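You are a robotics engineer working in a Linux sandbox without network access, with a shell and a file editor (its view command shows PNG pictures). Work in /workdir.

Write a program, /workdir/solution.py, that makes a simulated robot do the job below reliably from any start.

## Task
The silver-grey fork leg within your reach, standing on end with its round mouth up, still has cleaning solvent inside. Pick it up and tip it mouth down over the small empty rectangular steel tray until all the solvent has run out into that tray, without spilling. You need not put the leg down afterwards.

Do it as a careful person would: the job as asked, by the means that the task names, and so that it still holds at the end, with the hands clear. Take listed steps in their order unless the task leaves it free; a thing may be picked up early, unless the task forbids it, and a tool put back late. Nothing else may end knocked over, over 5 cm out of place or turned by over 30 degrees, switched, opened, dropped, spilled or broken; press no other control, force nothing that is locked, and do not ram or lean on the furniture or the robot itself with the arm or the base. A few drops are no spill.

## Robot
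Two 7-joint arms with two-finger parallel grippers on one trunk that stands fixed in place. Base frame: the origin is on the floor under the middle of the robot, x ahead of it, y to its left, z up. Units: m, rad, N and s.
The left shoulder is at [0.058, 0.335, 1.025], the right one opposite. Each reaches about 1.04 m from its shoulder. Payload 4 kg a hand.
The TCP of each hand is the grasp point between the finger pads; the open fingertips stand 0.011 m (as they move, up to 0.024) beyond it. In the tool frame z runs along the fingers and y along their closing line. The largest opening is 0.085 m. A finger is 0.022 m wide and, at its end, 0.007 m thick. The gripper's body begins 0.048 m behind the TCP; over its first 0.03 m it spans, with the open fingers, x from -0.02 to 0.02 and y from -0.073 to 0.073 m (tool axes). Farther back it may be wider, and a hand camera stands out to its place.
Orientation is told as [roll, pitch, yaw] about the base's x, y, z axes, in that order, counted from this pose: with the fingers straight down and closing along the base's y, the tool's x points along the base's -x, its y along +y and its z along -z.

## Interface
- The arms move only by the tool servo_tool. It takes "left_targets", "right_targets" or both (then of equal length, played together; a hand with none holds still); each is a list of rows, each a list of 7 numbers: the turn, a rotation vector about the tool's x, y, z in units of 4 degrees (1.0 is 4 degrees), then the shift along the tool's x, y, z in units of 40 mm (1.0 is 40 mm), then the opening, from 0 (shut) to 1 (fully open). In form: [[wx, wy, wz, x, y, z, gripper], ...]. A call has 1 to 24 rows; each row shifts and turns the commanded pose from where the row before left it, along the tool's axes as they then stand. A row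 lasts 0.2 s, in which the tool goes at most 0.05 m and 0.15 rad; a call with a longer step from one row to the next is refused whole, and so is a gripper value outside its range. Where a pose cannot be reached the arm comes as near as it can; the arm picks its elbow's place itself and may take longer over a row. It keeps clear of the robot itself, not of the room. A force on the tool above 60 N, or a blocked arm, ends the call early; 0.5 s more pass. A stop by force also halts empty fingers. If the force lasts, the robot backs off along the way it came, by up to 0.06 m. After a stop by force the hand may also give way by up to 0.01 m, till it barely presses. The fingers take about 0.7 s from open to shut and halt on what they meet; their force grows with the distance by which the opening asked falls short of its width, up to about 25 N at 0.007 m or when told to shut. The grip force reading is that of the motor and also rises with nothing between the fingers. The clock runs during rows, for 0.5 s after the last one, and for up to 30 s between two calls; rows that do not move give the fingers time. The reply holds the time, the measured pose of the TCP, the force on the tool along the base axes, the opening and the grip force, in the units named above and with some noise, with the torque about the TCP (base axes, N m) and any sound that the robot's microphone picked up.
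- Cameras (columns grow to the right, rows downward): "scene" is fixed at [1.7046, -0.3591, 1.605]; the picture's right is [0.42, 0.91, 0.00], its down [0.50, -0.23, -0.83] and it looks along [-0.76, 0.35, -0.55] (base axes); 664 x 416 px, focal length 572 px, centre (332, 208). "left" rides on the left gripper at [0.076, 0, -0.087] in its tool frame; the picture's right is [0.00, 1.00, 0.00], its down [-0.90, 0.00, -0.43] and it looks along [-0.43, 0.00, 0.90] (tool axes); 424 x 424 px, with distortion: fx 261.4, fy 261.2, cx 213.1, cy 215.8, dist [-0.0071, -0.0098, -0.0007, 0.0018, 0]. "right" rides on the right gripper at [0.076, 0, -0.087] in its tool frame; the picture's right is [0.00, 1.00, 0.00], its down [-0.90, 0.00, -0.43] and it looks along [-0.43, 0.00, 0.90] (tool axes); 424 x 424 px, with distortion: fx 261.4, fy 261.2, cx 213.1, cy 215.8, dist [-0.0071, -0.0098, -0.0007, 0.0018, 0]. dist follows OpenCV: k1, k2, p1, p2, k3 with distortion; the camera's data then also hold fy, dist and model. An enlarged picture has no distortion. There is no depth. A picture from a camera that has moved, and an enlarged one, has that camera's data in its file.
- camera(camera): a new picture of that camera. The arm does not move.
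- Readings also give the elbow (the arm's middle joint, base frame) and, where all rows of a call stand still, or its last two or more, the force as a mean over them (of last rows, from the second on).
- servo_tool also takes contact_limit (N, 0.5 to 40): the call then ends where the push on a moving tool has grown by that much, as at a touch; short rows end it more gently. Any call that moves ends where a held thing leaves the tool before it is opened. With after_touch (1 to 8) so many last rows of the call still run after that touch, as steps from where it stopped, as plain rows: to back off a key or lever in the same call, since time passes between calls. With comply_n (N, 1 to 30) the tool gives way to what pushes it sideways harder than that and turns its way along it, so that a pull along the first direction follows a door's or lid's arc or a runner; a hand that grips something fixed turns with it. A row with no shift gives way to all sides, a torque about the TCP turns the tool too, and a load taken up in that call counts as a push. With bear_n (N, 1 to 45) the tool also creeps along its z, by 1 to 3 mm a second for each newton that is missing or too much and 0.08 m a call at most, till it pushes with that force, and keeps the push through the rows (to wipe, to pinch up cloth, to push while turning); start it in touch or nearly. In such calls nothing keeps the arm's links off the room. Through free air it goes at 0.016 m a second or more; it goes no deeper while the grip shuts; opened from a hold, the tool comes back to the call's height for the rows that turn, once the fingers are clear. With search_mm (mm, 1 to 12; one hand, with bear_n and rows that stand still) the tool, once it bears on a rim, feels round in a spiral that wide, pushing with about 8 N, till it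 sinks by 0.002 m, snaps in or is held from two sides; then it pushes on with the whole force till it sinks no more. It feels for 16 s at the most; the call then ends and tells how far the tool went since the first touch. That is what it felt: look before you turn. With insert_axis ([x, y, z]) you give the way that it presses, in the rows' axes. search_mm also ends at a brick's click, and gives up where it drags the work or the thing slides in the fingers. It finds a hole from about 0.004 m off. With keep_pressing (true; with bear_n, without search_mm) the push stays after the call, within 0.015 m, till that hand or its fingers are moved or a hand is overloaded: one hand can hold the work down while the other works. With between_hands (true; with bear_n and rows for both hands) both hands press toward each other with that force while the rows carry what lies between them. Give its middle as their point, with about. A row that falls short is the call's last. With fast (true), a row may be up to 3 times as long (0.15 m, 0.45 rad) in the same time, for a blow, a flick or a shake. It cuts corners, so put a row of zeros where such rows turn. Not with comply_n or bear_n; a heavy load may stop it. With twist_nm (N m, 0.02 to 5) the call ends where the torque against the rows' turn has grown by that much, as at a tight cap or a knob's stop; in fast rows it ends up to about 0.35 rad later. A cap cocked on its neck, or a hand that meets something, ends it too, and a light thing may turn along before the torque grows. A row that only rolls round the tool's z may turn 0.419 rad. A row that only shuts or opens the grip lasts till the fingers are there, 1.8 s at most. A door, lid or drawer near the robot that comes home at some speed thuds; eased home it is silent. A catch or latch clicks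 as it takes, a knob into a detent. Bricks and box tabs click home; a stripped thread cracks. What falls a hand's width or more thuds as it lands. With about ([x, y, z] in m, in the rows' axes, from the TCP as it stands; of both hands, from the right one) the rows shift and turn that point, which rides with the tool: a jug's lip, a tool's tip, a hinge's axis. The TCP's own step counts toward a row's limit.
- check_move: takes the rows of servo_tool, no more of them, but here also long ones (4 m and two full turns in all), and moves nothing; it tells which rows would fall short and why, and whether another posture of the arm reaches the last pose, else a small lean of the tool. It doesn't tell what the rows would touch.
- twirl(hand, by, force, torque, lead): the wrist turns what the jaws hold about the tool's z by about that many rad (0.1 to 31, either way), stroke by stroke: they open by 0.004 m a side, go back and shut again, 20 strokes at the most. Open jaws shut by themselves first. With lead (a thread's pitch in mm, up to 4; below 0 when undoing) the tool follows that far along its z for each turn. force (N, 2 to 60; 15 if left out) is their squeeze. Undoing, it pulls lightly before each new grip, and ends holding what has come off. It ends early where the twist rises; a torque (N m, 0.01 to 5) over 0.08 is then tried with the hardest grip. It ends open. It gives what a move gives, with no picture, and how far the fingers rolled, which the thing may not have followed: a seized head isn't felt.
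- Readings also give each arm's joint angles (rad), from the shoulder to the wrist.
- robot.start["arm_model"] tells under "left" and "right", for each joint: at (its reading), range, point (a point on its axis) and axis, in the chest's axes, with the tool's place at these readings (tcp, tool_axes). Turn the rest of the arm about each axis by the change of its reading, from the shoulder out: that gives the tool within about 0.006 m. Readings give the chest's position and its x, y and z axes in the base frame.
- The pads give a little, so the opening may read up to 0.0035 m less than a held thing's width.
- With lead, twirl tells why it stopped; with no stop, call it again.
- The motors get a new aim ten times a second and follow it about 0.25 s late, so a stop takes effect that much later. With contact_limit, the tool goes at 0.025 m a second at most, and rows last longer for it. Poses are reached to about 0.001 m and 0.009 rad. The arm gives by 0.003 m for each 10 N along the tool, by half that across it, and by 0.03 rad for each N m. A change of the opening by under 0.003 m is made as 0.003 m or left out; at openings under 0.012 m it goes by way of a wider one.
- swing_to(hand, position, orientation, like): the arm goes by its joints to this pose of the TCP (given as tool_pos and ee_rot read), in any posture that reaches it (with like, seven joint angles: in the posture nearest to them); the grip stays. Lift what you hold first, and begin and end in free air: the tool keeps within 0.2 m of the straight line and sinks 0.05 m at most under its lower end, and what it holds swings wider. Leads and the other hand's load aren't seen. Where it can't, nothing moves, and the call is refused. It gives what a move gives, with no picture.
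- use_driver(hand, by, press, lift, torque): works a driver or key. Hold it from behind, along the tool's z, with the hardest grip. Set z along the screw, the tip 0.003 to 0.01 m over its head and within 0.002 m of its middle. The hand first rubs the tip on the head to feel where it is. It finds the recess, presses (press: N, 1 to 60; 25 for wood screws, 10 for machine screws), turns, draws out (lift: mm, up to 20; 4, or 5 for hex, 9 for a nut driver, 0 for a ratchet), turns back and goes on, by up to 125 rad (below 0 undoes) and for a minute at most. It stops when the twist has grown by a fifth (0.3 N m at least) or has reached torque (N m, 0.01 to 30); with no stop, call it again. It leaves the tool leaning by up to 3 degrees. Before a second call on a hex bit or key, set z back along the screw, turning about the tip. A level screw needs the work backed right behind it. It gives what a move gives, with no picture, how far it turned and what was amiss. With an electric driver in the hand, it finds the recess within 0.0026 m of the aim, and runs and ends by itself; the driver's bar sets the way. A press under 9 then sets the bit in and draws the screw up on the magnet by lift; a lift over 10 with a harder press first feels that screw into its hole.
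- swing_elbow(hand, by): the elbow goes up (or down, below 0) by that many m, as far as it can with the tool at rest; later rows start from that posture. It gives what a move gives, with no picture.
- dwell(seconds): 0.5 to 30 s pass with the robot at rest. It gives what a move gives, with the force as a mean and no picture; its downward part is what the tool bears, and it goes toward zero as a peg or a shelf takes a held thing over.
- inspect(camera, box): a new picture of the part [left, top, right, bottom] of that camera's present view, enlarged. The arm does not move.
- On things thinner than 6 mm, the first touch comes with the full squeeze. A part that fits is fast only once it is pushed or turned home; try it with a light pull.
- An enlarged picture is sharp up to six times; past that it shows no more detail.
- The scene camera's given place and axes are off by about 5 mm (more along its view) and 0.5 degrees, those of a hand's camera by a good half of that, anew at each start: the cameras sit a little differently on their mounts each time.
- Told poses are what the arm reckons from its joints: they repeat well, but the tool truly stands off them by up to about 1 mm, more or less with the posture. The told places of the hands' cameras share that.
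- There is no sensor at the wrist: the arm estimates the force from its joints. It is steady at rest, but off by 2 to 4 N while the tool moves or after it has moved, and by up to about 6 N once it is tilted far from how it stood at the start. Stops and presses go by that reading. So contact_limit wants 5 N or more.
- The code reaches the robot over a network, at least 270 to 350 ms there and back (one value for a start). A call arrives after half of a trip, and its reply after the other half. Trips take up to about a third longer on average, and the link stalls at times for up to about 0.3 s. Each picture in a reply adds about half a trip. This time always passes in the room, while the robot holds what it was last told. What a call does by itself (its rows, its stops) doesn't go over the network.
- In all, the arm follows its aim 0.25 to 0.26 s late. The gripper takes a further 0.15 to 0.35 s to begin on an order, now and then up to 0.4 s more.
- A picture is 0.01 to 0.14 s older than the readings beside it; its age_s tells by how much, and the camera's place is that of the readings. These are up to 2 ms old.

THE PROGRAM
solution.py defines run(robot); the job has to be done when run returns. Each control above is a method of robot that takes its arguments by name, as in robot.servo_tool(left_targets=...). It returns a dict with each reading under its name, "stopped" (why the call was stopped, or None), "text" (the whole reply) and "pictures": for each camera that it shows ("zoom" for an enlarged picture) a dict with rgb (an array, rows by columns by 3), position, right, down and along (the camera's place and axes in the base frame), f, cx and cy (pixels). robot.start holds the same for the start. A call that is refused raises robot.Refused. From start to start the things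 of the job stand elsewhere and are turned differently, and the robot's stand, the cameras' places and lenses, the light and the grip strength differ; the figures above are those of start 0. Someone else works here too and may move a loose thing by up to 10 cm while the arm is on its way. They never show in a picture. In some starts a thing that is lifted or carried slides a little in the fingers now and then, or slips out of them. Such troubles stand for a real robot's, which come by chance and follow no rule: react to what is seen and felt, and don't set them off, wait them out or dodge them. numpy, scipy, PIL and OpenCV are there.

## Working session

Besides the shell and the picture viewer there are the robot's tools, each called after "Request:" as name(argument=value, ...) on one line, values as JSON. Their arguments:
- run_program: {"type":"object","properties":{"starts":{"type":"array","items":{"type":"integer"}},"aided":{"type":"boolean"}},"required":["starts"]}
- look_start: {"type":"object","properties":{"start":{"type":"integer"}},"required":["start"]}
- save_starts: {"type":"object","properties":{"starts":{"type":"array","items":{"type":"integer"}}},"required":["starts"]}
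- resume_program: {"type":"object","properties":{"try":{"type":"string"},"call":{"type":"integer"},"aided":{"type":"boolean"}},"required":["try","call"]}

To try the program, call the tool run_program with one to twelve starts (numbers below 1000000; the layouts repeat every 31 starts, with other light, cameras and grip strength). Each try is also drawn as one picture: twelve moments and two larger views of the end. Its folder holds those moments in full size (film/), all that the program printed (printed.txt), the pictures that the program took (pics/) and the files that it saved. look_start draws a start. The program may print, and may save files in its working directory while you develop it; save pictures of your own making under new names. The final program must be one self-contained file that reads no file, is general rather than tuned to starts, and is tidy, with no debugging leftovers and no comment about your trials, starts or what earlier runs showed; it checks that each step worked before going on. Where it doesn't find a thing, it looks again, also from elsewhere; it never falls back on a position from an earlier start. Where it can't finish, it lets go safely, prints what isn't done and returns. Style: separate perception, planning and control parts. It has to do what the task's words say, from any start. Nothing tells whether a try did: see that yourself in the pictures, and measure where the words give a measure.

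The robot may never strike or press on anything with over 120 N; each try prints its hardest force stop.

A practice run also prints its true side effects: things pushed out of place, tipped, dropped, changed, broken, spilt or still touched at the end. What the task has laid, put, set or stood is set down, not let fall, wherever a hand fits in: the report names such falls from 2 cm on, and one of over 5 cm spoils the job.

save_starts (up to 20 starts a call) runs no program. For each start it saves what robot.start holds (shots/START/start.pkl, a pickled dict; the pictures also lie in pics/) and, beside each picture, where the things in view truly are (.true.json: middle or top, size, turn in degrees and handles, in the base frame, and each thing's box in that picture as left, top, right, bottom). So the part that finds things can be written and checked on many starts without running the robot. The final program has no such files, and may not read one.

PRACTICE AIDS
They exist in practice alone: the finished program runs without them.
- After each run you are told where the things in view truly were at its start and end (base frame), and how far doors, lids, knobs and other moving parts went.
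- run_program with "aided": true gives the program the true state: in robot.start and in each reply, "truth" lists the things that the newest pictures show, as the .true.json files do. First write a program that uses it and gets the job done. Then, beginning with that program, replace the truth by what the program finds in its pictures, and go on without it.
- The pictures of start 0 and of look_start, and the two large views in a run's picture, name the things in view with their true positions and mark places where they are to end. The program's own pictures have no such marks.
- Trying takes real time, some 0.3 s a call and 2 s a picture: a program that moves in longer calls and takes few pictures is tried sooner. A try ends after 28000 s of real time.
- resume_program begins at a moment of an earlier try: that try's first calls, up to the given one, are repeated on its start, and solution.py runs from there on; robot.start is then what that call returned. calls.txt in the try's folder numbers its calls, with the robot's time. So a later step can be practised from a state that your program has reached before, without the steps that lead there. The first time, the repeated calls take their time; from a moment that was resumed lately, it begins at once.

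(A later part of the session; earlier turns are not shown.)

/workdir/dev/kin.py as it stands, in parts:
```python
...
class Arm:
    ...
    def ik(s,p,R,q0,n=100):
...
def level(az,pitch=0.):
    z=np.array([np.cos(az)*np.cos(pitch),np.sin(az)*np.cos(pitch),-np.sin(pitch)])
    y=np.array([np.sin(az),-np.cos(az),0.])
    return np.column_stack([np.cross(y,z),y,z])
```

```bash
cd /workdir; ls -R runs/002_start0; cat runs/002_start0/calls.txt; head -c 2500 runs/002_start0/printed.txt; grep -n "left_joint\|refused" runs/002_start0/printed.txt
cat > dev/mont.py <<'EOF'
import sys, cv2, numpy as np, os
def mont(files,out,cols=4,h=424):
    ims=[]
    for f in files:
        im=cv2.imread(f) if isinstance(f,str) else f
        im=cv2.resize(im,(int(im.shape[1]*h/im.shape[0]),h),interpolation=cv2.INTER_AREA if im.shape[0]>h else cv2.INTER_CUBIC)
        if isinstance(f,str): cv2.putText(im,os.path.basename(f)[:-4],(4,14),0,0.45,(0,255,255),1)
        ims.append(im)
    rows=[np.hstack(ims[i:i+cols]) for i in range(0,len(ims),cols)]
    W=max(r.shape[1] for r in rows)
    cv2.imwrite(out,np.vstack([np.pad(r,((0,0),(0,W-r.shape[1]),(0,0))) for r in rows]))
if __name__=='__main__':
    mont(sys.argv[4:],sys.argv[1],int(sys.argv[2]),int(sys.argv[3]))
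EOF
python3 dev/mont.py dev/a.png 4 424 $(ls runs/002_start0/pics/*.png | grep -v 000_)
```

```text
runs/002_start0:
calls.txt
film
film.png
pics
printed.txt
solution.py

runs/002_start0/film:
00_0s.png
01_0s.png
02_5s.png
03_5s.png
04_5s.png
05_14s.png
06_14s.png
07_22s.png
08_22s.png
09_22s.png
10_25s.png
11_25s.png

runs/002_start0/pics:
000_left.json
000_left.png
000_right.json
000_right.png
000_scene.json
000_scene.png
001_zoom.json
001_zoom.png
004_left.json
004_left.png
006_zoom.json
006_zoom.png
007_zoom.json
007_zoom.png
010_left.json
010_left.png
011_zoom.json
011_zoom.png
012_zoom.json
012_zoom.png
015_left.json
015_left.png
016_zoom.json
016_zoom.png
017_zoom.json
017_zoom.png
1 0.2 s inspect
2 4.8 s swing_to
3 5.2 s camera
4 5.7 s inspect
5 6.3 s inspect
6 14.4 s swing_to
7 14.7 s camera
8 15.2 s inspect
9 15.8 s inspect
10 21.8 s swing_to
11 22.1 s camera
12 22.7 s inspect
13 23.2 s inspect
14 24.4 s servo_tool
[{'name': 'fork leg', 'centre': [0.809, 0.332, 0.912], 'size': [0.049, 0.088, 0.324], 'yaw': 178.0, 'tilt': 0, 'foot_top_z': [0.75, 1.074]}, {'name': 'small steel tray', 'centre': [0.842, -0.092, 0.766], 'size': [0.205, 0.281, 0.033], 'yaw': 20.0, 'tilt': 0, 'foot_top_z': [0.75, 0.783]}]
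2.60 times; it has an f, cx and cy of its own
{'position': array([ 1.7046, -0.3591,  1.605 ]), 'right': array([0.4197, 0.9077, 0.    ]), 'down': array([ 0.5025, -0.2324, -0.8327]), 'along': array([-0.7558,  0.3495, -0.5537]), 'f': 1485.8, 'cx': 46.0, 'cy': 247.0, 'age_s': 0.044, 'rgb': (416, 664, 3)}
refused it found no way there; nothing moved
time_s: 4.8
left_tool_pos: [0.6405, 0.4743, 1.0202]
left_ee_rot: [-0.567, 1.571, 1.876]
left_contact_force: [-1.7, -1.3, -6.2]
left_wrist_torque: [-0.55, -0.85, 0.18]
left_opening: 0.0851
left_gripper_force: 0.0
left_joint angles: [-1.368, 1.23, -1.065, 1.698, -1.004, 0.731, 2.403]
left_elbow: [0.131, 0.7181, 1.171]
right_tool_pos: [0.3679, -0.0789, 1.1513]
right_ee_rot: [0.0, 0.0, 0.0]
right_contact_force: [0.2, -0.3, 0.5]
right_wrist_torque: [0.01, 0.02, 0.01]
right_opening: 0.0851
right_gripper_force: 0.1
right_joint angles: [0.667, 0.201, -0.017, 1.295, 0.003, 1.646, 2.457]
right_elbow: [0.1292, -0.2819, 1.437]
chest position: [0.0002, -0.0001, 1.0248]
chest axes: [[1.0, 0.0001, 0.0], [-0.0001, 1.0, 0.0], [0.0, 0.0, 1.0]]
taken
{'position': array([0.5728, 0.5292, 1.0959]), 'right': array([-0.645 , -0.7642, -0.0009]), 'down': array([-0.3292,  0.2789, -0.9022]), 'along': array([ 0.6897, -0.5816, -0.4315]), 'f': 548.3, 'cx': 215.3, 'cy': 415.1, 'age_s': 0.02, 'rgb': (424, 424, 3)}
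time_s: 14.4
left_tool_pos: [0.6404, 0.1903, 1.0202]
left_ee_rot: [-0.227, 1.571, -2.665]
left_contact_force: [1.6, -0.5, -4.6]
left_wrist_torque: [0.27, -0.72, 0.06]
left_opening: 0.0851
left_gripper_force: 0.0
left_joint angles: [0.695, 0.89, -0.129, 1.728, -1.442, -1.607, 0.536]
left_elbow: [0.3141, 0.125, 1.2899]
right_tool_pos: [0.3679, -0.0789, 1.1513]
right_ee_rot: [0.0, 0.0, 0.0]
right_contact_force: [-1.0, 0.3, 1.0]
right_wrist_torque: [-0.06, -0.16, -0.07]
right_opening: 0.0851
right_gripper_force: 0.1
right_joint angles: [0.667, 0.201, -0.017, 1.295, 0.003, 1.646, 2.457]
right_elbow: [0.1292, -0.2819, 1.437]
chest position: [0.0002, -0.0001, 16:refused it found no way there; nothing moved
14:left_joint angles: [-1.368, 1.23, -1.065, 1.698, -1.004, 0.731, 2.403]
35:left_joint angles: [0.695, 0.89, -0.129, 1.728, -1.442, -1.607, 0.536]
56:left_joint angles: [-0.056, 0.183, -0.052, 1.848, -0.112, 0.04, 0.124]
77:left_joint angles: [-0.059, 0.134, -0.052, 1.878, -0.112, 0.059, 0.122]
90:dict_keys(['stopped', 'text', 'time_s', 'left_tool_pos', 'left_ee_rot', 'left_contact_force', 'left_wrist_torque', 'left_opening', 'left_gripper_force', 'left_joint angles', 'left_elbow', 'right_tool_pos', 'right_ee_rot', 'right_contact_force', 'right_wrist_torque', 'right_opening', 'right_gripper_force', 'right_joint angles', 'right_elbow', "left joints allow a turn about the tool's z of", 'chest position', 'chest axes', 'truth', 'pictures']) dict_keys([])
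```

View /workdir/dev/a.png

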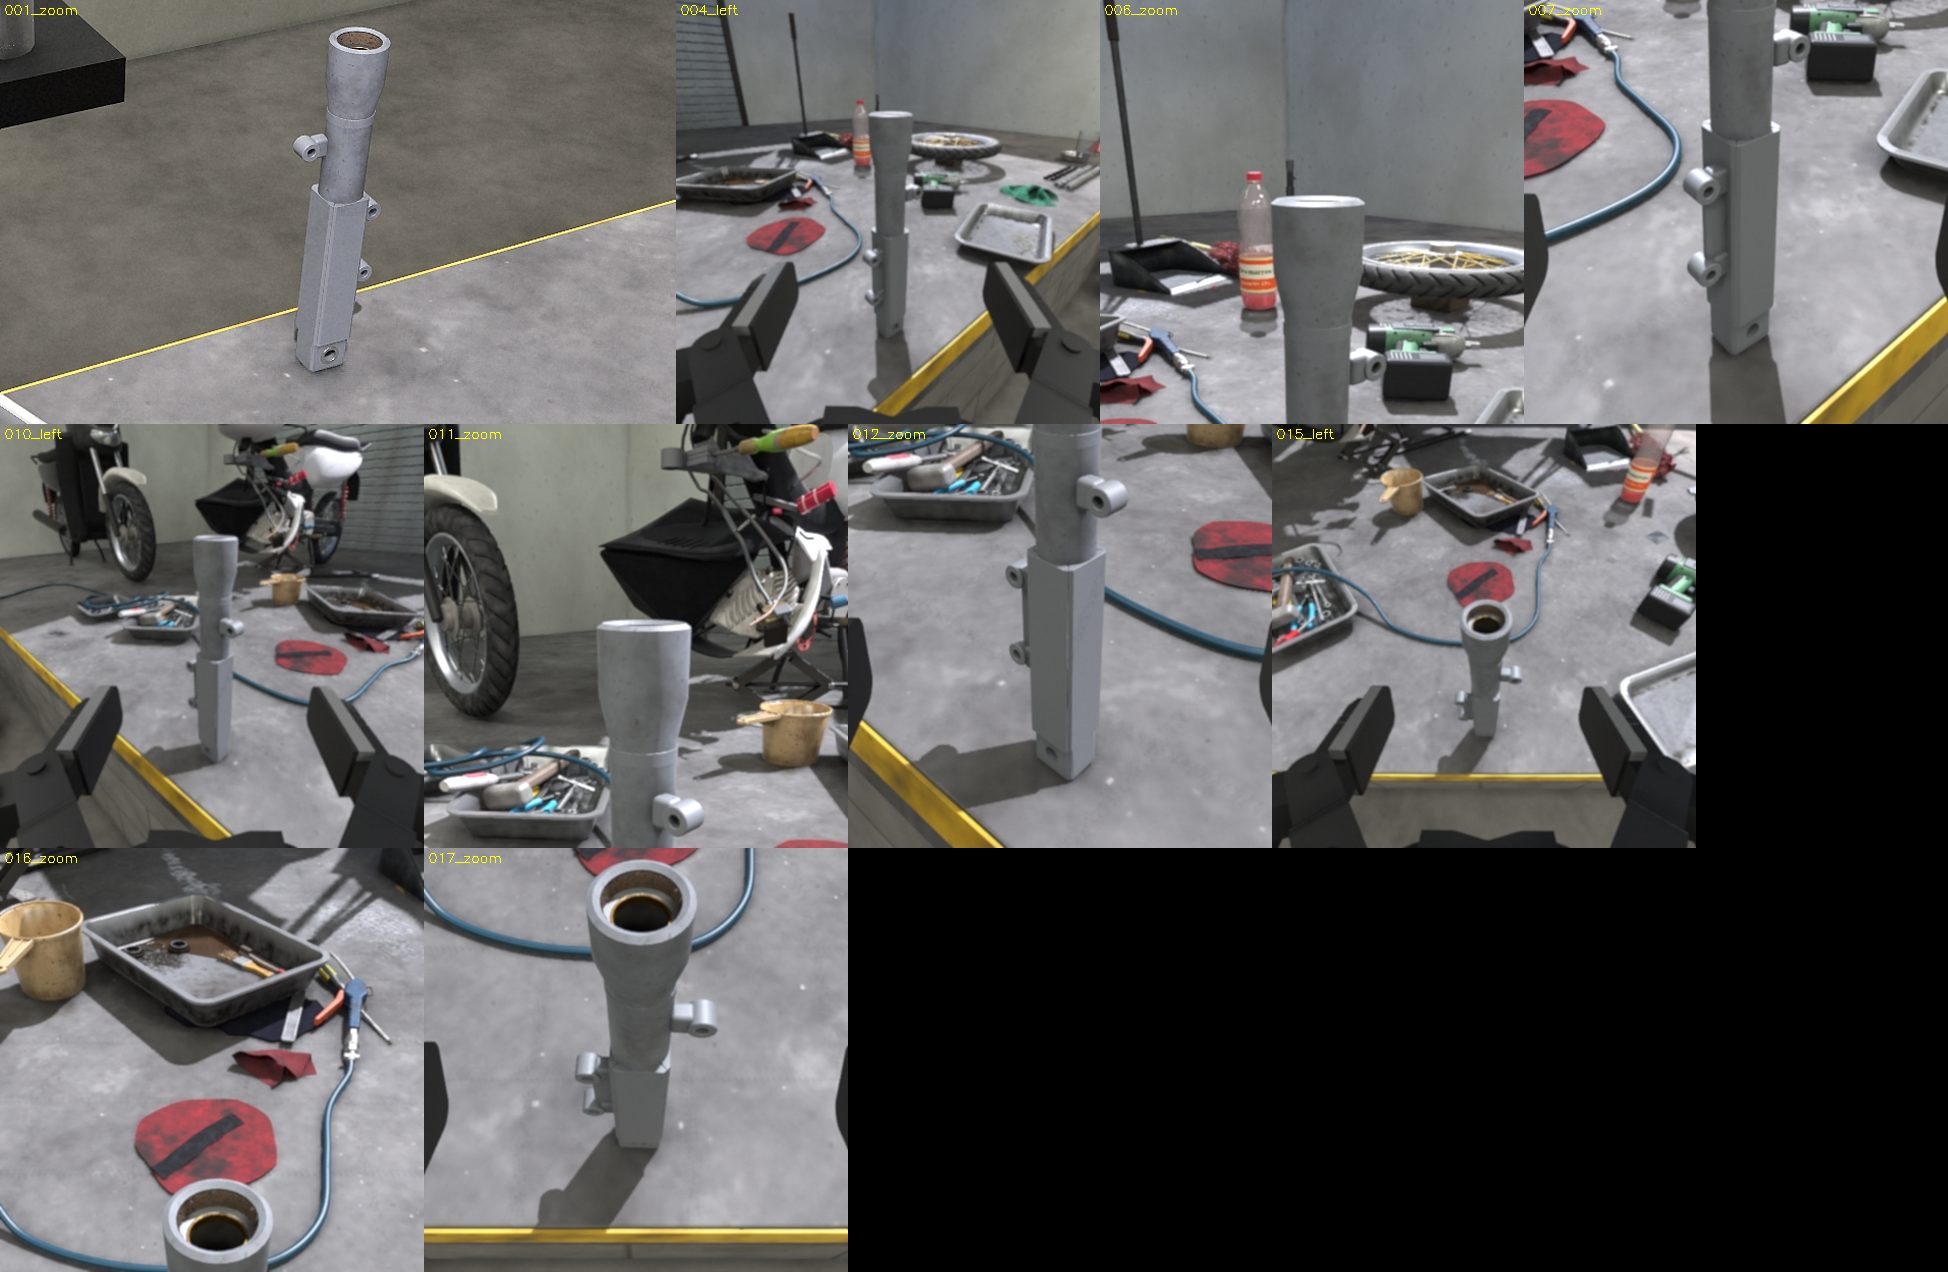

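View /workdir/runs/002_start0/film.png

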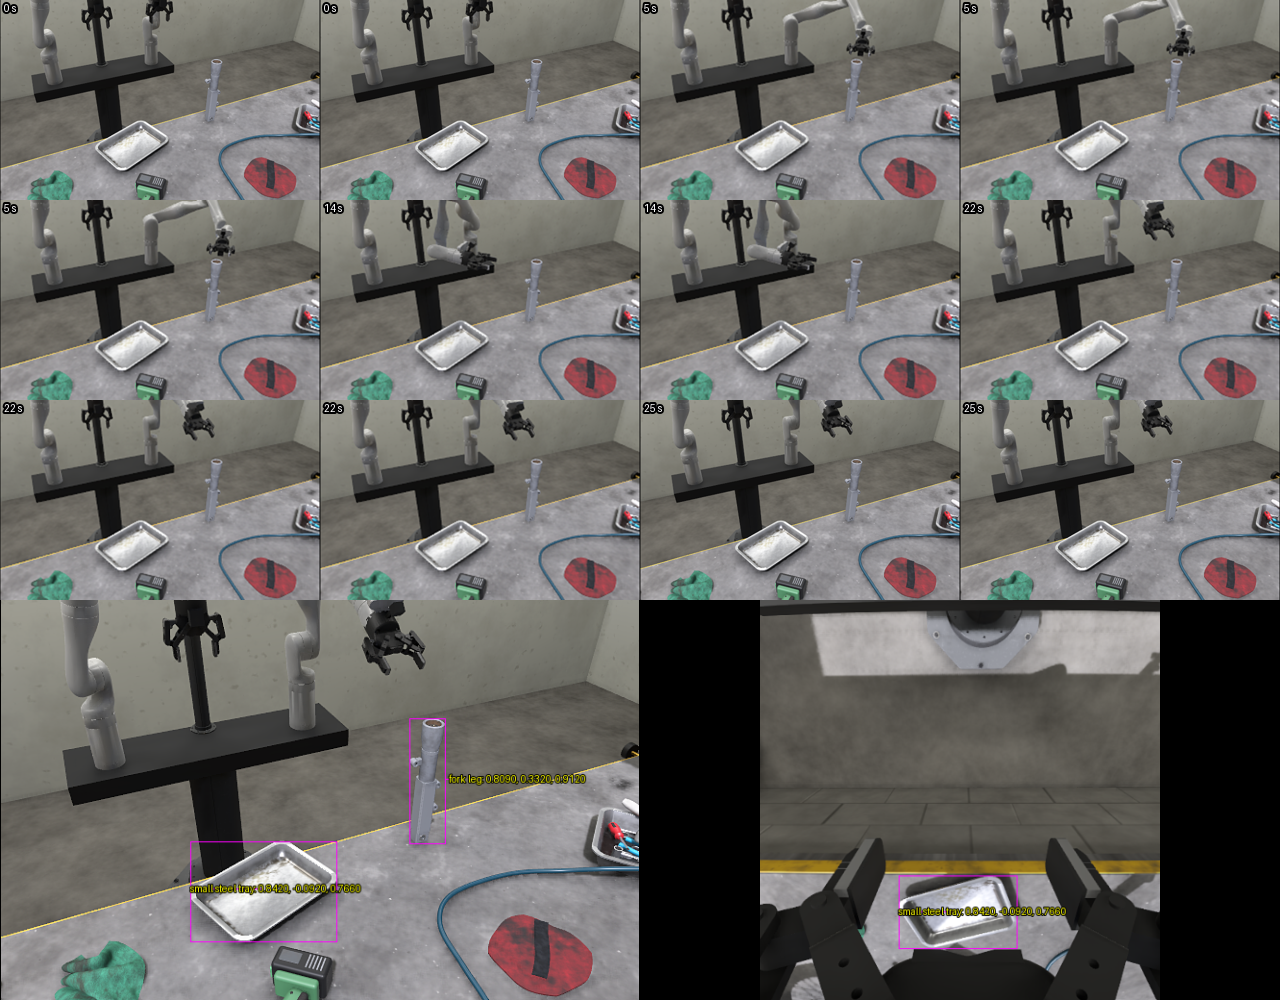

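```bash
cd /workdir; cat > dev/cam.py <<'EOF'
import json, cv2, numpy as np
def load(f):
    f=f[:-4] if f.endswith('.png') else f
    c=json.load(open(f+'.json')); c={k:(np.array(v) if isinstance(v,list) else v) for k,v in c.items()}
    c['rgb']=cv2.imread(f+'.png')[:,:,::-1].copy(); return c
def proj(c,P):
    d=np.asarray(P,float)-c['position']; z=d@c['along']; x=d@c['right']/z; y=d@c['down']/z
    if 'dist' in c:
        k1,k2,p1,p2,k3=c['dist']; r=x*x+y*y; g=1+k1*r+k2*r*r+k3*r**3
        x,y=x*g+2*p1*x*y+p2*(r+2*x*x), y*g+p1*(r+2*y*y)+2*p2*x*y
    return np.stack([c['cx']+c['f']*x,c['cy']+c.get('fy',c['f'])*y],-1)
EOF
python3 - <<'EOF'
import sys; sys.path.insert(0,'dev')
from cam import *
ax=np.array([0.809,0.3285,0])
out=[]
for n in ['001_zoom','006_zoom','007_zoom','011_zoom','012_zoom','017_zoom']:
    c=load('runs/002_start0/pics/'+n)
    v=ax-c['position']; v[2]=0; v/=np.linalg.norm(v); r=np.array([v[1],-v[0],0])
    s=np.arange(-0.06,0.06,1/3000); z=np.arange(1.09,0.73,-1/3000)
    P=ax+s[None,:,None]*r+z[:,None,None]*np.array([0,0,1])
    uv=proj(c,P).astype(np.float32)-0.5
    im=cv2.remap(c['rgb'][:,:,::-1],uv[...,0],uv[...,1],cv2.INTER_CUBIC)
    for h in np.arange(0,0.34,0.02):
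        y=int((1.09-0.75-h)*3000); cv2.line(im,(0,y),(40,y),(0,255,255),1); cv2.putText(im,'%d'%round(h*1000),(0,y-2),0,0.4,(0,255,255),1)
    for k in range(-5,6): cv2.line(im,(180+30*k,0),(180+30*k,15),(0,255,255),1)
    out.append(im)
cv2.imwrite('dev/a.png',np.hstack(out))
EOF
```

```text
(no output)
```

View /workdir/dev/a.png

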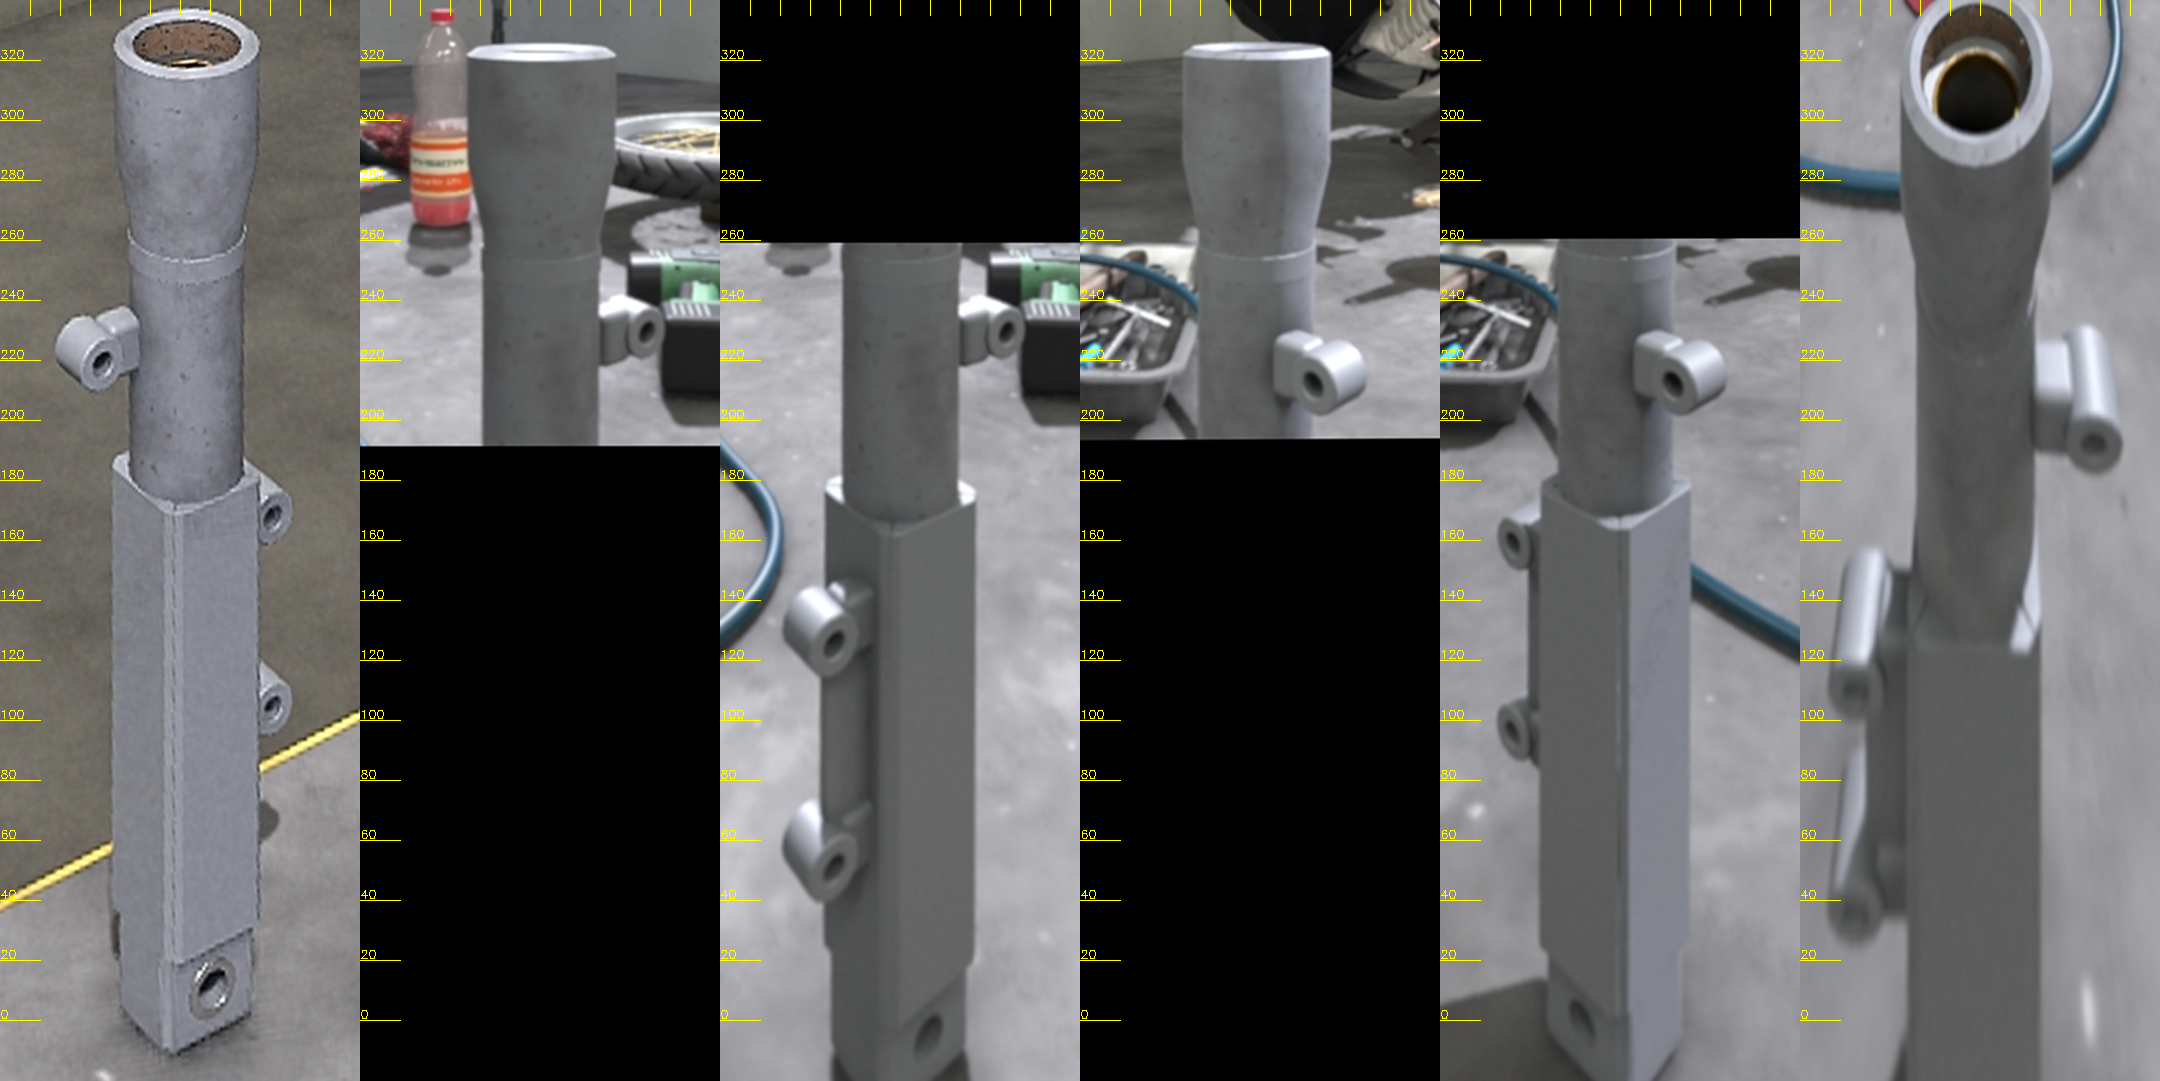

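```bash
cd /workdir; cat > dev/reach.py <<'EOF'
import sys,pickle; sys.path.insert(0,'dev')
from kin import *
np.set_printoptions(precision=2,suppress=True,linewidth=200)
s=pickle.load(open('shots/0/start.pkl','rb'))
A=Arm(s,'left')
def margin(q): 
    m=np.minimum(q-A.rng[:,0],A.rng[:,1]-q); return m.min()
for leg in [(0.669,0.076),(0.65,0.3),(0.726,0.232),(0.825,0.408),(0.75,0.5),(0.968,0.066),(1.03,0.0),(0.7,0.0)]:
    print('leg',leg,'bearing',np.degrees(np.arctan2(leg[1]-.335,leg[0]-.058)).round())
    for az in [-70,-55,-40,-25,-10,5,20]:
        R=level(np.radians(az)); o=[]
        q=np.array([0,0.5,0,2.0,0,-1.0,0])
        for back in [0,0.11]:
            p=np.array([*leg,0.9465])-back*R[:,2]
            q,e=A.ik(p,R,q); o.append(f'{q} e={e:.3f} m={margin(q):.2f}')
        print('  ',az,*o)
for tray in [(0.84,-0.09),(0.75,-0.24),(0.83,-0.2),(0.79,-0.03),(0.88,-0.3)]:
    print('tray',tray)
    for az in [-55,-40,-25,-10,5]:
        R=level(np.radians(az)); o=[]
        q=np.array([0,0.5,0,2.0,0,-1.0,0])
        for tilt,z in [(90,0.875),(165,0.96)]:
            Rt=R@Rot.from_rotvec([0,0,np.radians(tilt)]).as_matrix()
            p=np.array([*tray,0])-0.128*Rt[:,0]; p[2]=z
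            q,e=A.ik(p,Rt,q); o.append(f'{q} e={e:.3f} m={margin(q):.2f}')
        print('  ',az,*o)
EOF
python3 dev/reach.py; python3 - <<'EOF'
import pickle
for i in range(20):
    s=pickle.load(open(f'/workdir/shots/{i}/start.pkl','rb'))
    c=s['pictures']['scene']; l=s['pictures']['left']
    print(i,s['left_tool_pos'],s['left_ee_rot'],s['right_tool_pos'],s['chest position'],c['position'],c['f'],c['rgb'].shape,l['f'],l['rgb'].shape)
EOF
```

```text
leg (0.669, 0.076) bearing -23.0
   -70 [-0.13  1.07 -0.09  1.63  1.37 -1.39 -0.42] e=0.000 m=0.65 [-0.3   1.04 -0.01  1.7   1.53 -1.54 -0.4 ] e=0.000 m=0.50
   -55 [-0.05  1.01 -0.07  1.89  1.   -1.38 -0.17] e=0.000 m=0.64 [-0.23  0.98  0.02  2.07  1.2  -1.55 -0.09] e=0.000 m=0.46
   -40 [ 0.09  0.98 -0.08  2.08  0.57 -1.47  0.01] e=0.000 m=0.45 [-0.05  0.99  0.01  2.36  0.77 -1.73  0.14] e=0.000 m=0.18
   -25 [ 0.26  0.98 -0.12  2.16  0.1  -1.55  0.1 ] e=0.000 m=0.37 [ 0.24  1.05 -0.1   2.5   0.16 -1.96  0.14] e=0.000 m=0.04
   -10 [ 0.45  0.99 -0.17  2.11 -0.37 -1.58  0.15] e=0.000 m=0.42 [ 0.55  1.04 -0.25  2.41 -0.53 -1.94  0.04] e=0.000 m=0.11
   5 [ 0.62  1.01 -0.18  1.96 -0.8  -1.55  0.24] e=0.000 m=0.49 [ 0.77  1.01 -0.28  2.16 -1.01 -1.78  0.12] e=0.000 m=0.26
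   20 [ 0.75  1.05 -0.15  1.72 -1.15 -1.54  0.4 ] e=0.000 m=0.50 [ 0.91  1.04 -0.24  1.82 -1.33 -1.71  0.34] e=0.000 m=0.33
leg (0.65, 0.3) bearing -3.0
   -70 [-0.49  1.12  0.01  1.45  1.69 -1.66 -0.57] e=0.000 m=0.38 [-0.65  1.15  0.07  1.34  1.8  -1.82 -0.62] e=0.000 m=0.22
   -55 [-0.47  1.03  0.05  1.76  1.45 -1.57 -0.36] e=0.000 m=0.47 [-0.65  1.03  0.14  1.76  1.63 -1.72 -0.34] e=0.000 m=0.33
   -40 [-0.39  0.98  0.08  2.03  1.13 -1.57 -0.15] e=0.000 m=0.47 [-0.59  0.98  0.2   2.13  1.39 -1.73 -0.06] e=0.000 m=0.32
   -25 [-0.26  0.98  0.08  2.24  0.74 -1.67  0.  ] e=0.000 m=0.29 [-0.44  1.03  0.23  2.46  1.06 -1.91  0.19] e=0.000 m=0.07
   -10 [-0.07  0.99  0.03  2.36  0.26 -1.78  0.03] e=0.000 m=0.17 [-0.56  1.25 -0.4   2.53  0.62 -2.    0.74] e=0.059 m=0.00
   5 [ 0.15  1.   -0.06  2.36 -0.28 -1.79 -0.01] e=0.000 m=0.17 [ 0.57  1.19  0.27  2.53 -0.61 -2.04 -0.6 ] e=0.061 m=0.00
   20 [ 0.34  0.98 -0.1   2.23 -0.75 -1.68  0.02] e=0.000 m=0.30 [ 0.52  1.05 -0.26  2.43 -1.07 -1.93 -0.16] e=0.000 m=0.10
leg (0.726, 0.232) bearing -9.0
   -70 [-0.36  1.18 -0.04  1.26  1.59 -1.53 -0.7 ] e=0.000 m=0.51 [-0.51  1.19  0.01  1.22  1.69 -1.69 -0.72] e=0.000 m=0.35
   -55 [-0.32  1.07 -0.02  1.6   1.31 -1.42 -0.45] e=0.000 m=0.62 [-0.49  1.05  0.06  1.68  1.47 -1.58 -0.42] e=0.000 m=0.46
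   -40 [-0.24  1.01 -0.    1.86  0.95 -1.41 -0.22] e=0.000 m=0.63 [-0.4   0.98  0.09  2.05  1.14 -1.59 -0.13] e=0.000 m=0.45
   -25 [-0.09  0.98 -0.    2.04  0.53 -1.47 -0.06] e=0.000 m=0.49 [-0.21  0.99  0.08  2.33  0.71 -1.75  0.06] e=0.000 m=0.20
   -10 [ 0.09  0.98 -0.04  2.12  0.06 -1.52  0.03] e=0.000 m=0.41 [ 0.07  1.03 -0.03  2.46  0.09 -1.91  0.05] e=0.000 m=0.07
   5 [ 0.28  0.98 -0.08  2.07 -0.41 -1.51  0.1 ] e=0.000 m=0.46 [ 0.37  1.01 -0.15  2.37 -0.56 -1.84 -0.01] e=0.000 m=0.16
   20 [ 0.44  1.   -0.08  1.91 -0.84 -1.46  0.22] e=0.000 m=0.58 [ 0.59  0.99 -0.18  2.11 -1.03 -1.68  0.11] e=0.000 m=0.37
leg (0.825, 0.408) bearing 5.0
   -70 [-0.52  1.69  0.08  0.03  1.51 -1.69 -1.49] e=0.033 m=0.00 [-0.67  1.7   0.34  0.03  1.25 -1.78 -1.52] e=0.057 m=0.00
   -55 [-0.51  1.35  0.01  0.8   1.51 -1.5  -0.99] e=0.000 m=0.55 [-0.66  1.34  0.05  0.81  1.57 -1.65 -0.99] e=0.000 m=0.39
   -40 [-0.48  1.18  0.02  1.24  1.26 -1.33 -0.68] e=0.000 m=0.71 [-0.63  1.13  0.07  1.39  1.36 -1.5  -0.62] e=0.000 m=0.55
   -25 [-0.39  1.09  0.03  1.54  0.9  -1.25 -0.41] e=0.000 m=0.79 [-0.53  1.02  0.08  1.79  1.02 -1.45 -0.32] e=0.000 m=0.59
   -10 [-0.25  1.04  0.05  1.73  0.48 -1.25 -0.21] e=0.000 m=0.79 [-0.35  0.98  0.09  2.06  0.57 -1.52 -0.12] e=0.000 m=0.47
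   5 [-0.08  1.02  0.05  1.8   0.02 -1.25 -0.05] e=0.000 m=0.73 [-0.09  0.97  0.04  2.16  0.03 -1.57 -0.04] e=0.000 m=0.37
   20 [ 0.08  1.03  0.04  1.74 -0.44 -1.22  0.12] e=0.000 m=0.79 [ 0.17  0.98 -0.    2.08 -0.52 -1.5   0.04] e=0.000 m=0.45
leg (0.75, 0.5) bearing 13.0
   -70 [-0.67  1.68  0.03  0.03  1.58 -1.87 -1.46] e=0.018 m=0.00 [-0.83  1.7   0.32  0.03  1.28 -1.93 -1.53] e=0.064 m=0.00
   -55 [-0.68  1.32  0.05  0.86  1.58 -1.66 -0.95] e=0.000 m=0.38 [-0.83  1.37  0.08  0.74  1.63 -1.81 -1.02] e=0.000 m=0.23
   -40 [-0.65  1.16  0.08  1.3   1.37 -1.5  -0.68] e=0.000 m=0.54 [-0.8   1.15  0.14  1.35  1.48 -1.66 -0.65] e=0.000 m=0.38
   -25 [-0.58  1.07  0.1   1.62  1.07 -1.42 -0.44] e=0.000 m=0.62 [-0.73  1.03  0.17  1.78  1.23 -1.6  -0.37] e=0.000 m=0.44
   -10 [-0.45  1.01  0.11  1.85  0.69 -1.41 -0.26] e=0.000 m=0.63 [-0.59  0.98  0.19  2.11  0.86 -1.65 -0.15] e=0.000 m=0.39
   5 [-0.29  0.99  0.11  1.98  0.26 -1.42 -0.13] e=0.000 m=0.55 [-0.35  0.99  0.14  2.31  0.35 -1.76 -0.06] e=0.000 m=0.22
   20 [-0.11  0.99  0.08  1.99 -0.2  -1.39 -0.03] e=0.000 m=0.54 [-0.06  0.99  0.04  2.33 -0.27 -1.73 -0.08] e=0.000 m=0.20
leg (0.968, 0.066) bearing -16.0
   -70 [-0.04  1.71  0.35  0.03  1.23 -1.11 -1.55] e=0.105 m=0.00 [-0.17  1.67  0.62  0.03  0.94 -1.3  -1.5 ] e=0.050 m=0.00
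   -55 [ 0.01  1.64  0.    0.09  1.45 -0.96 -1.37] e=0.000 m=0.06 [-0.15  1.35 -0.09  0.81  1.36 -1.13 -0.92] e=0.000 m=0.78
   -40 [ 0.05  1.35 -0.14  0.8   0.99 -0.76 -0.67] e=0.000 m=0.76 [-0.09  1.18 -0.16  1.28  0.91 -0.99 -0.41] e=0.000 m=1.02
   -25 [ 0.16  1.27 -0.12  1.    0.37 -0.71 -0.17] e=0.000 m=0.92 [ 0.09  1.1  -0.11  1.51  0.34 -1.03 -0.07] e=0.000 m=1.01
   -10 [ 0.32  1.26 -0.04  1.02 -0.23 -0.73  0.21] e=0.000 m=0.93 [ 0.33  1.09 -0.07  1.53 -0.21 -1.07  0.16] e=0.000 m=0.97
   5 [ 0.45  1.33  0.01  0.85 -0.81 -0.79  0.63] e=0.000 m=0.82 [ 0.54  1.15 -0.01  1.34 -0.74 -1.07  0.43] e=0.000 m=0.98
   20 [ 0.53  1.53 -0.04  0.36 -1.28 -0.94  1.17] e=0.000 m=0.33 [ 0.67  1.3  -0.01  0.92 -1.21 -1.14  0.84] e=0.000 m=0.89
leg (1.03, 0.0) bearing -19.0
   -70 [ 0.03  1.71  0.73  0.03  0.87 -0.88 -1.58] e=0.169 m=0.00 [-0.06  1.65  1.39  0.03  0.16 -1.09 -1.5 ] e=0.082 m=0.00
   -55 [ 0.1   1.71  0.46  0.03  1.1  -0.72 -1.54] e=0.116 m=0.00 [ 0.01  1.61  0.41  0.14  1.05 -1.02 -1.36] e=0.000 m=0.11
   -40 [ 0.18  1.68  0.12  0.03  1.29 -0.51 -1.39] e=0.040 m=0.00 [ 0.04  1.3  -0.13  0.94  0.92 -0.82 -0.57] e=0.000 m=0.90
   -25 [ 0.25  1.52 -0.17  0.38  0.53 -0.35 -0.33] e=0.000 m=0.35 [ 0.17  1.22 -0.17  1.17  0.28 -0.8  -0.04] e=0.000 m=0.98
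   -10 [ 0.39  1.53  0.01  0.35 -0.63 -0.37  0.59] e=0.000 m=0.32 [ 0.43  1.21 -0.01  1.16 -0.35 -0.83  0.25] e=0.000 m=0.99
   5 [ 0.49  1.7  -0.06  0.03 -1.39 -0.55  1.44] e=0.061 m=0.00 [ 0.64  1.32  0.15  0.88 -1.03 -0.82  0.66] e=0.000 m=0.85
   20 [ 0.53  1.74  0.16  0.03 -1.75 -0.81  1.59] e=0.145 m=0.00 [ 0.68  1.67  0.29  0.03 -1.8  -1.01  1.46] e=0.023 m=0.00
leg (0.7, 0.0) bearing -28.0
   -70 [-0.01  1.11 -0.13  1.5   1.27 -1.27 -0.47] e=0.000 m=0.77 [-0.18  1.06 -0.07  1.64  1.41 -1.43 -0.42] e=0.000 m=0.61
   -55 [ 0.08  1.04 -0.12  1.76  0.87 -1.26 -0.19] e=0.000 m=0.77 [-0.08  0.99 -0.06  2.    1.02 -1.45 -0.11] e=0.000 m=0.53
   -40 [ 0.22  1.01 -0.13  1.92  0.42 -1.32  0.01] e=0.000 m=0.61 [ 0.12  0.98 -0.08  2.24  0.53 -1.61  0.1 ] e=0.000 m=0.29
   -25 [ 0.39  1.   -0.16  1.96 -0.04 -1.39  0.14] e=0.000 m=0.57 [ 0.4   1.   -0.17  2.31 -0.05 -1.74  0.13] e=0.000 m=0.22
   -10 [ 0.56  1.02 -0.18  1.88 -0.48 -1.42  0.25] e=0.000 m=0.62 [ 0.66  1.   -0.24  2.18 -0.61 -1.71  0.15] e=0.000 m=0.33
   5 [ 0.72  1.06 -0.16  1.69 -0.88 -1.43  0.4 ] e=0.000 m=0.62 [ 0.86  1.03 -0.24  1.9  -1.04 -1.64  0.3 ] e=0.000 m=0.40
   20 [ 0.82  1.14 -0.13  1.41 -1.22 -1.47  0.6 ] e=0.000 m=0.57 [ 0.97  1.11 -0.2   1.51 -1.34 -1.64  0.55] e=0.000 m=0.40
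tray (0.84, -0.09)
   -55 [ 0.2   1.67  0.56  0.28  0.73 -0.96  0.41] e=0.000 m=0.25 [ 0.51  1.34  0.72  1.    0.52 -1.2   1.86] e=0.000 m=0.84
   -40 [ 0.38  1.43  0.47  0.97  0.41 -1.03  0.86] e=0.000 m=0.77 [ 0.75  1.33  0.91  1.27  0.18 -1.08  1.91] e=0.000 m=0.87
   -25 [ 0.52  1.33  0.42  1.26  0.03 -1.02  1.15] e=0.000 m=0.87 [ 0.93  1.32  0.95  1.37 -0.13 -0.84  2.05] e=0.000 m=0.88
   -10 [ 0.67  1.3   0.4   1.39 -0.43 -0.99  1.41] e=0.000 m=0.90 [ 1.05  1.33  0.94  1.32 -0.65 -0.57  2.47] e=0.000 m=0.58
   5 [ 0.81  1.3   0.38  1.35 -0.94 -0.97  1.72] e=0.000 m=0.90 [ 1.11  1.37  0.95  1.15 -1.56 -0.5   3.05] e=0.072 m=0.00
tray (0.75, -0.24)
   -55 [ 0.53  1.48  0.46  0.8   0.51 -0.99  0.76] e=0.000 m=0.72 [ 0.87  1.33  0.84  1.17  0.28 -1.09  1.91] e=0.000 m=0.87
   -40 [ 0.65  1.36  0.39  1.16  0.15 -0.99  1.11] e=0.000 m=0.84 [ 1.06  1.31  0.9   1.32 -0.04 -0.88  2.04] e=0.000 m=0.89
   -25 [ 0.78  1.3   0.33  1.33 -0.29 -0.98  1.41] e=0.000 m=0.90 [ 1.18  1.3   0.87  1.31 -0.51 -0.63  2.42] e=0.000 m=0.63
   -10 [ 0.91  1.29  0.28  1.33 -0.78 -1.    1.72] e=0.000 m=0.91 [ 1.34  1.47  1.18  1.16 -1.54 -0.32  3.05] e=0.014 m=0.00
   5 [ 1.01  1.33  0.22  1.17 -1.24 -1.1   2.07] e=0.000 m=0.87 [ 1.1   1.33  0.37  0.84 -1.57 -0.97  3.05] e=0.217 m=0.00
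tray (0.83, -0.2)
   -55 [ 0.29  1.76  0.64  0.03  0.68 -0.69  0.31] e=0.011 m=0.00 [ 0.58  1.35  0.57  0.85  0.54 -0.95  1.93] e=0.000 m=0.81
   -40 [ 0.51  1.46  0.43  0.84  0.29 -0.84  0.94] e=0.000 m=0.74 [ 0.86  1.37  0.91  1.09  0.07 -0.83  1.95] e=0.000 m=0.83
   -25 [ 0.65  1.37  0.39  1.1  -0.17 -0.85  1.3 ] e=0.000 m=0.83 [ 1.02  1.37  0.95  1.13 -0.35 -0.58  2.23] e=0.000 m=0.82
   -10 [ 0.8   1.35  0.37  1.17 -0.69 -0.86  1.65] e=0.000 m=0.85 [ 1.11  1.41  0.98  1.01 -1.28 -0.4   3.05] e=0.000 m=0.00
   5 [ 0.9   1.38  0.32  1.05 -1.2  -0.95  2.07] e=0.000 m=0.82 [ 0.97  1.38  0.42  0.73 -1.56 -0.84  3.05] e=0.224 m=0.00
tray (0.79, -0.03)
   -55 [ 0.23  1.48  0.53  0.84  0.69 -1.28  0.65] e=0.000 m=0.72 [ 0.55  1.28  0.83  1.32  0.48 -1.47  1.9 ] e=0.000 m=0.57
   -40 [ 0.35  1.34  0.49  1.27  0.43 -1.27  0.92] e=0.000 m=0.77 [ 0.76  1.27  0.92  1.55  0.21 -1.33  1.94] e=0.000 m=0.72
   -25 [ 0.48  1.27  0.43  1.53  0.09 -1.24  1.13] e=0.000 m=0.80 [ 0.94  1.25  0.93  1.66 -0.07 -1.08  2.05] e=0.000 m=0.87
   -10 [ 0.62  1.23  0.38  1.66 -0.32 -1.2   1.32] e=0.000 m=0.84 [ 1.07  1.23  0.88  1.64 -0.48 -0.81  2.35] e=0.000 m=0.70
   5 [ 0.78  1.23  0.35  1.65 -0.79 -1.14  1.53] e=0.000 m=0.88 [ 1.09  1.2   0.72  1.48 -1.12 -0.73  2.99] e=0.000 m=0.06
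tray (0.88, -0.3)
   -55 [ 0.41  1.73  1.43  0.03 -0.11 -0.42  0.3 ] e=0.095 m=0.00 [ 0.52  1.64  1.73  0.03 -0.3  -0.42  1.46] e=0.030 m=0.00
   -40 [ 0.47  1.76  0.77  0.03  0.15 -0.26  0.68] e=0.046 m=0.00 [ 0.68  1.58  0.87  0.25  0.03 -0.27  1.98] e=0.000 m=0.22
   -25 [ 0.64  1.62  0.42  0.4  -0.55 -0.41  1.65] e=0.000 m=0.36 [ 0.87  1.59  1.23  0.4  -1.52 -0.15  3.05] e=0.025 m=0.00
   -10 [ 0.76  1.59  0.34  0.47 -1.18 -0.61  2.27] e=0.000 m=0.43 [ 0.84  1.53  0.38  0.3  -1.56 -0.55  3.05] e=0.280 m=0.00
   5 [ 0.81  1.77  0.19  0.03 -1.6  -0.9   2.88] e=0.016 m=0.00 [ 0.86  1.58  0.05  0.12 -1.58 -0.84  3.05] e=0.386 m=0.00
0 [0.3889, 0.2451, 1.1504] [0.0, 0.0, -0.001] [0.3679, -0.0789, 1.1513] [0.0002, -0.0001, 1.0248] [ 1.7046 -0.3591  1.605 ] 571.5 (416, 664, 3) 261.4 (424, 424, 3)
1 [0.4798, 0.2545, 1.0607] [0.0, 0.0, -0.002] [0.4242, -0.1776, 1.1015] [0.0001, 0.0, 1.0247] [ 1.1574 -0.4554  1.5507] 411.5 (416, 664, 3) 261.4 (424, 424, 3)
2 [0.4325, 0.1563, 1.112] [0.0, 0.0, 0.0] [0.4115, -0.2053, 1.138] [-0.0001, 0.0001, 1.025] [ 1.1514 -0.6758  1.3988] 433.4 (416, 664, 3) 261.4 (424, 424, 3)
3 [0.3554, 0.1238, 1.1588] [0.002, -0.002, -0.002] [0.4065, -0.2153, 1.1456] [0.0001, -0.0, 1.0248] [ 1.065  -0.7002  1.4303] 386.7 (416, 664, 3) 261.4 (424, 424, 3)
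4 [0.3046, 0.5784, 1.1269] [0.0, 0.0, 0.0] [0.4414, -0.1309, 1.1022] [0.0001, -0.0001, 1.0247] [ 0.7988 -0.7942  1.4622] 394.3 (416, 664, 3) 261.4 (424, 424, 3)
5 [0.4361, 0.3248, 1.0827] [0.0, 0.0, 0.0] [0.3708, -0.0636, 1.1479] [-0.0, -0.0001, 1.0247] [ 0.7161 -0.471   1.6275] 424.3 (416, 664, 3) 261.4 (424, 424, 3)
6 [0.4334, 0.1532, 1.1279] [0.0, 0.0, 0.0] [0.4196, -0.1893, 1.1067] [0.0001, -0.0, 1.0248] [1.3282 0.6934 1.6091] 571.5 (416, 664, 3) 261.4 (424, 424, 3)
7 [0.4329, 0.1551, 1.1194] [0.0, 0.0, 0.0] [0.4729, -0.2682, 1.0581] [-0.0002, -0.0002, 1.0245] [ 1.1669 -0.4191  1.5041] 409.2 (416, 664, 3) 261.4 (424, 424, 3)
8 [0.4367, 0.1442, 1.1224] [0.0, -0.002, -0.002] [0.4099, -0.2092, 1.1176] [-0.0001, -0.0001, 1.0247] [ 1.3137 -0.3383  1.4533] 435.7 (416, 664, 3) 261.4 (424, 424, 3)
9 [0.4588, 0.2908, 1.1019] [0.0, -0.002, 0.0] [0.3676, -0.0795, 1.154] [0.0, 0.0, 1.0246] [ 0.9706 -0.4391  1.6774] 385.1 (416, 664, 3) 261.4 (424, 424, 3)
10 [0.452, 0.3013, 1.1066] [0.0, 0.0, 0.0] [0.4522, -0.0832, 1.0922] [-0.0001, -0.0001, 1.0247] [ 1.152  -1.2087  1.7759] 571.5 (416, 664, 3) 261.4 (424, 424, 3)
11 [0.4389, 0.1365, 1.0836] [0.0, 0.0, -0.002] [0.4254, -0.1753, 1.074] [-0.0001, 0.0002, 1.0248] [ 1.0718 -0.6698  1.4198] 451.7 (416, 664, 3) 261.4 (424, 424, 3)
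12 [0.4443, 0.1191, 1.0834] [0.0, 0.0, 0.0] [0.4054, -0.2177, 1.1496] [-0.0, 0.0001, 1.0249] [ 0.9513 -0.7929  1.4532] 452.6 (416, 664, 3) 261.4 (424, 424, 3)
13 [0.4079, 0.2116, 1.1091] [0.0, 0.0, -0.003] [0.4444, -0.1168, 1.1299] [0.0001, -0.0003, 1.0248] [ 1.0314 -0.6184  1.3889] 450.4 (416, 664, 3) 261.4 (424, 424, 3)
14 [0.4037, 0.2196, 1.1614] [0.0, -0.002, -0.003] [0.4362, -0.1449, 1.096] [-0.0001, 0.0, 1.0248] [ 1.1029 -0.5116  1.4735] 384.6 (416, 664, 3) 261.4 (424, 424, 3)
15 [0.4231, 0.1791, 1.1187] [-0.002, 0.002, 0.0] [0.4352, -0.149, 1.1002] [0.0001, -0.0, 1.0248] [ 0.7119 -0.5747  1.5973] 467.2 (416, 664, 3) 261.4 (424, 424, 3)
16 [0.4365, 0.1449, 1.0599] [0.0, 0.0, 0.0] [0.4817, -0.2523, 1.0697] [-0.0001, -0.0002, 1.0246] [ 0.7587 -0.8399  1.3728] 482.5 (416, 664, 3) 261.4 (424, 424, 3)
17 [0.411, 0.206, 1.1618] [0.001, 0.0, 0.0] [0.4332, -0.1539, 1.1457] [-0.0001, 0.0001, 1.0247] [ 1.2658 -0.8031  1.6187] 569.5 (416, 664, 3) 261.4 (424, 424, 3)
18 [0.3981, 0.2308, 1.1242] [0.0, -0.002, 0.0] [0.4392, -0.1355, 1.0608] [-0.0, 0.0, 1.0248] [ 1.5845 -0.2685  1.6774] 571.5 (416, 664, 3) 261.4 (424, 424, 3)
19 [0.3014, 0.5819, 1.1518] [-0.002, 0.0, -0.002] [0.423, -0.1801, 1.1123] [0.0, 0.0001, 1.0249] [ 0.7315 -0.6109  1.693 ] 335.5 (416, 664, 3) 261.4 (424, 424, 3)
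```

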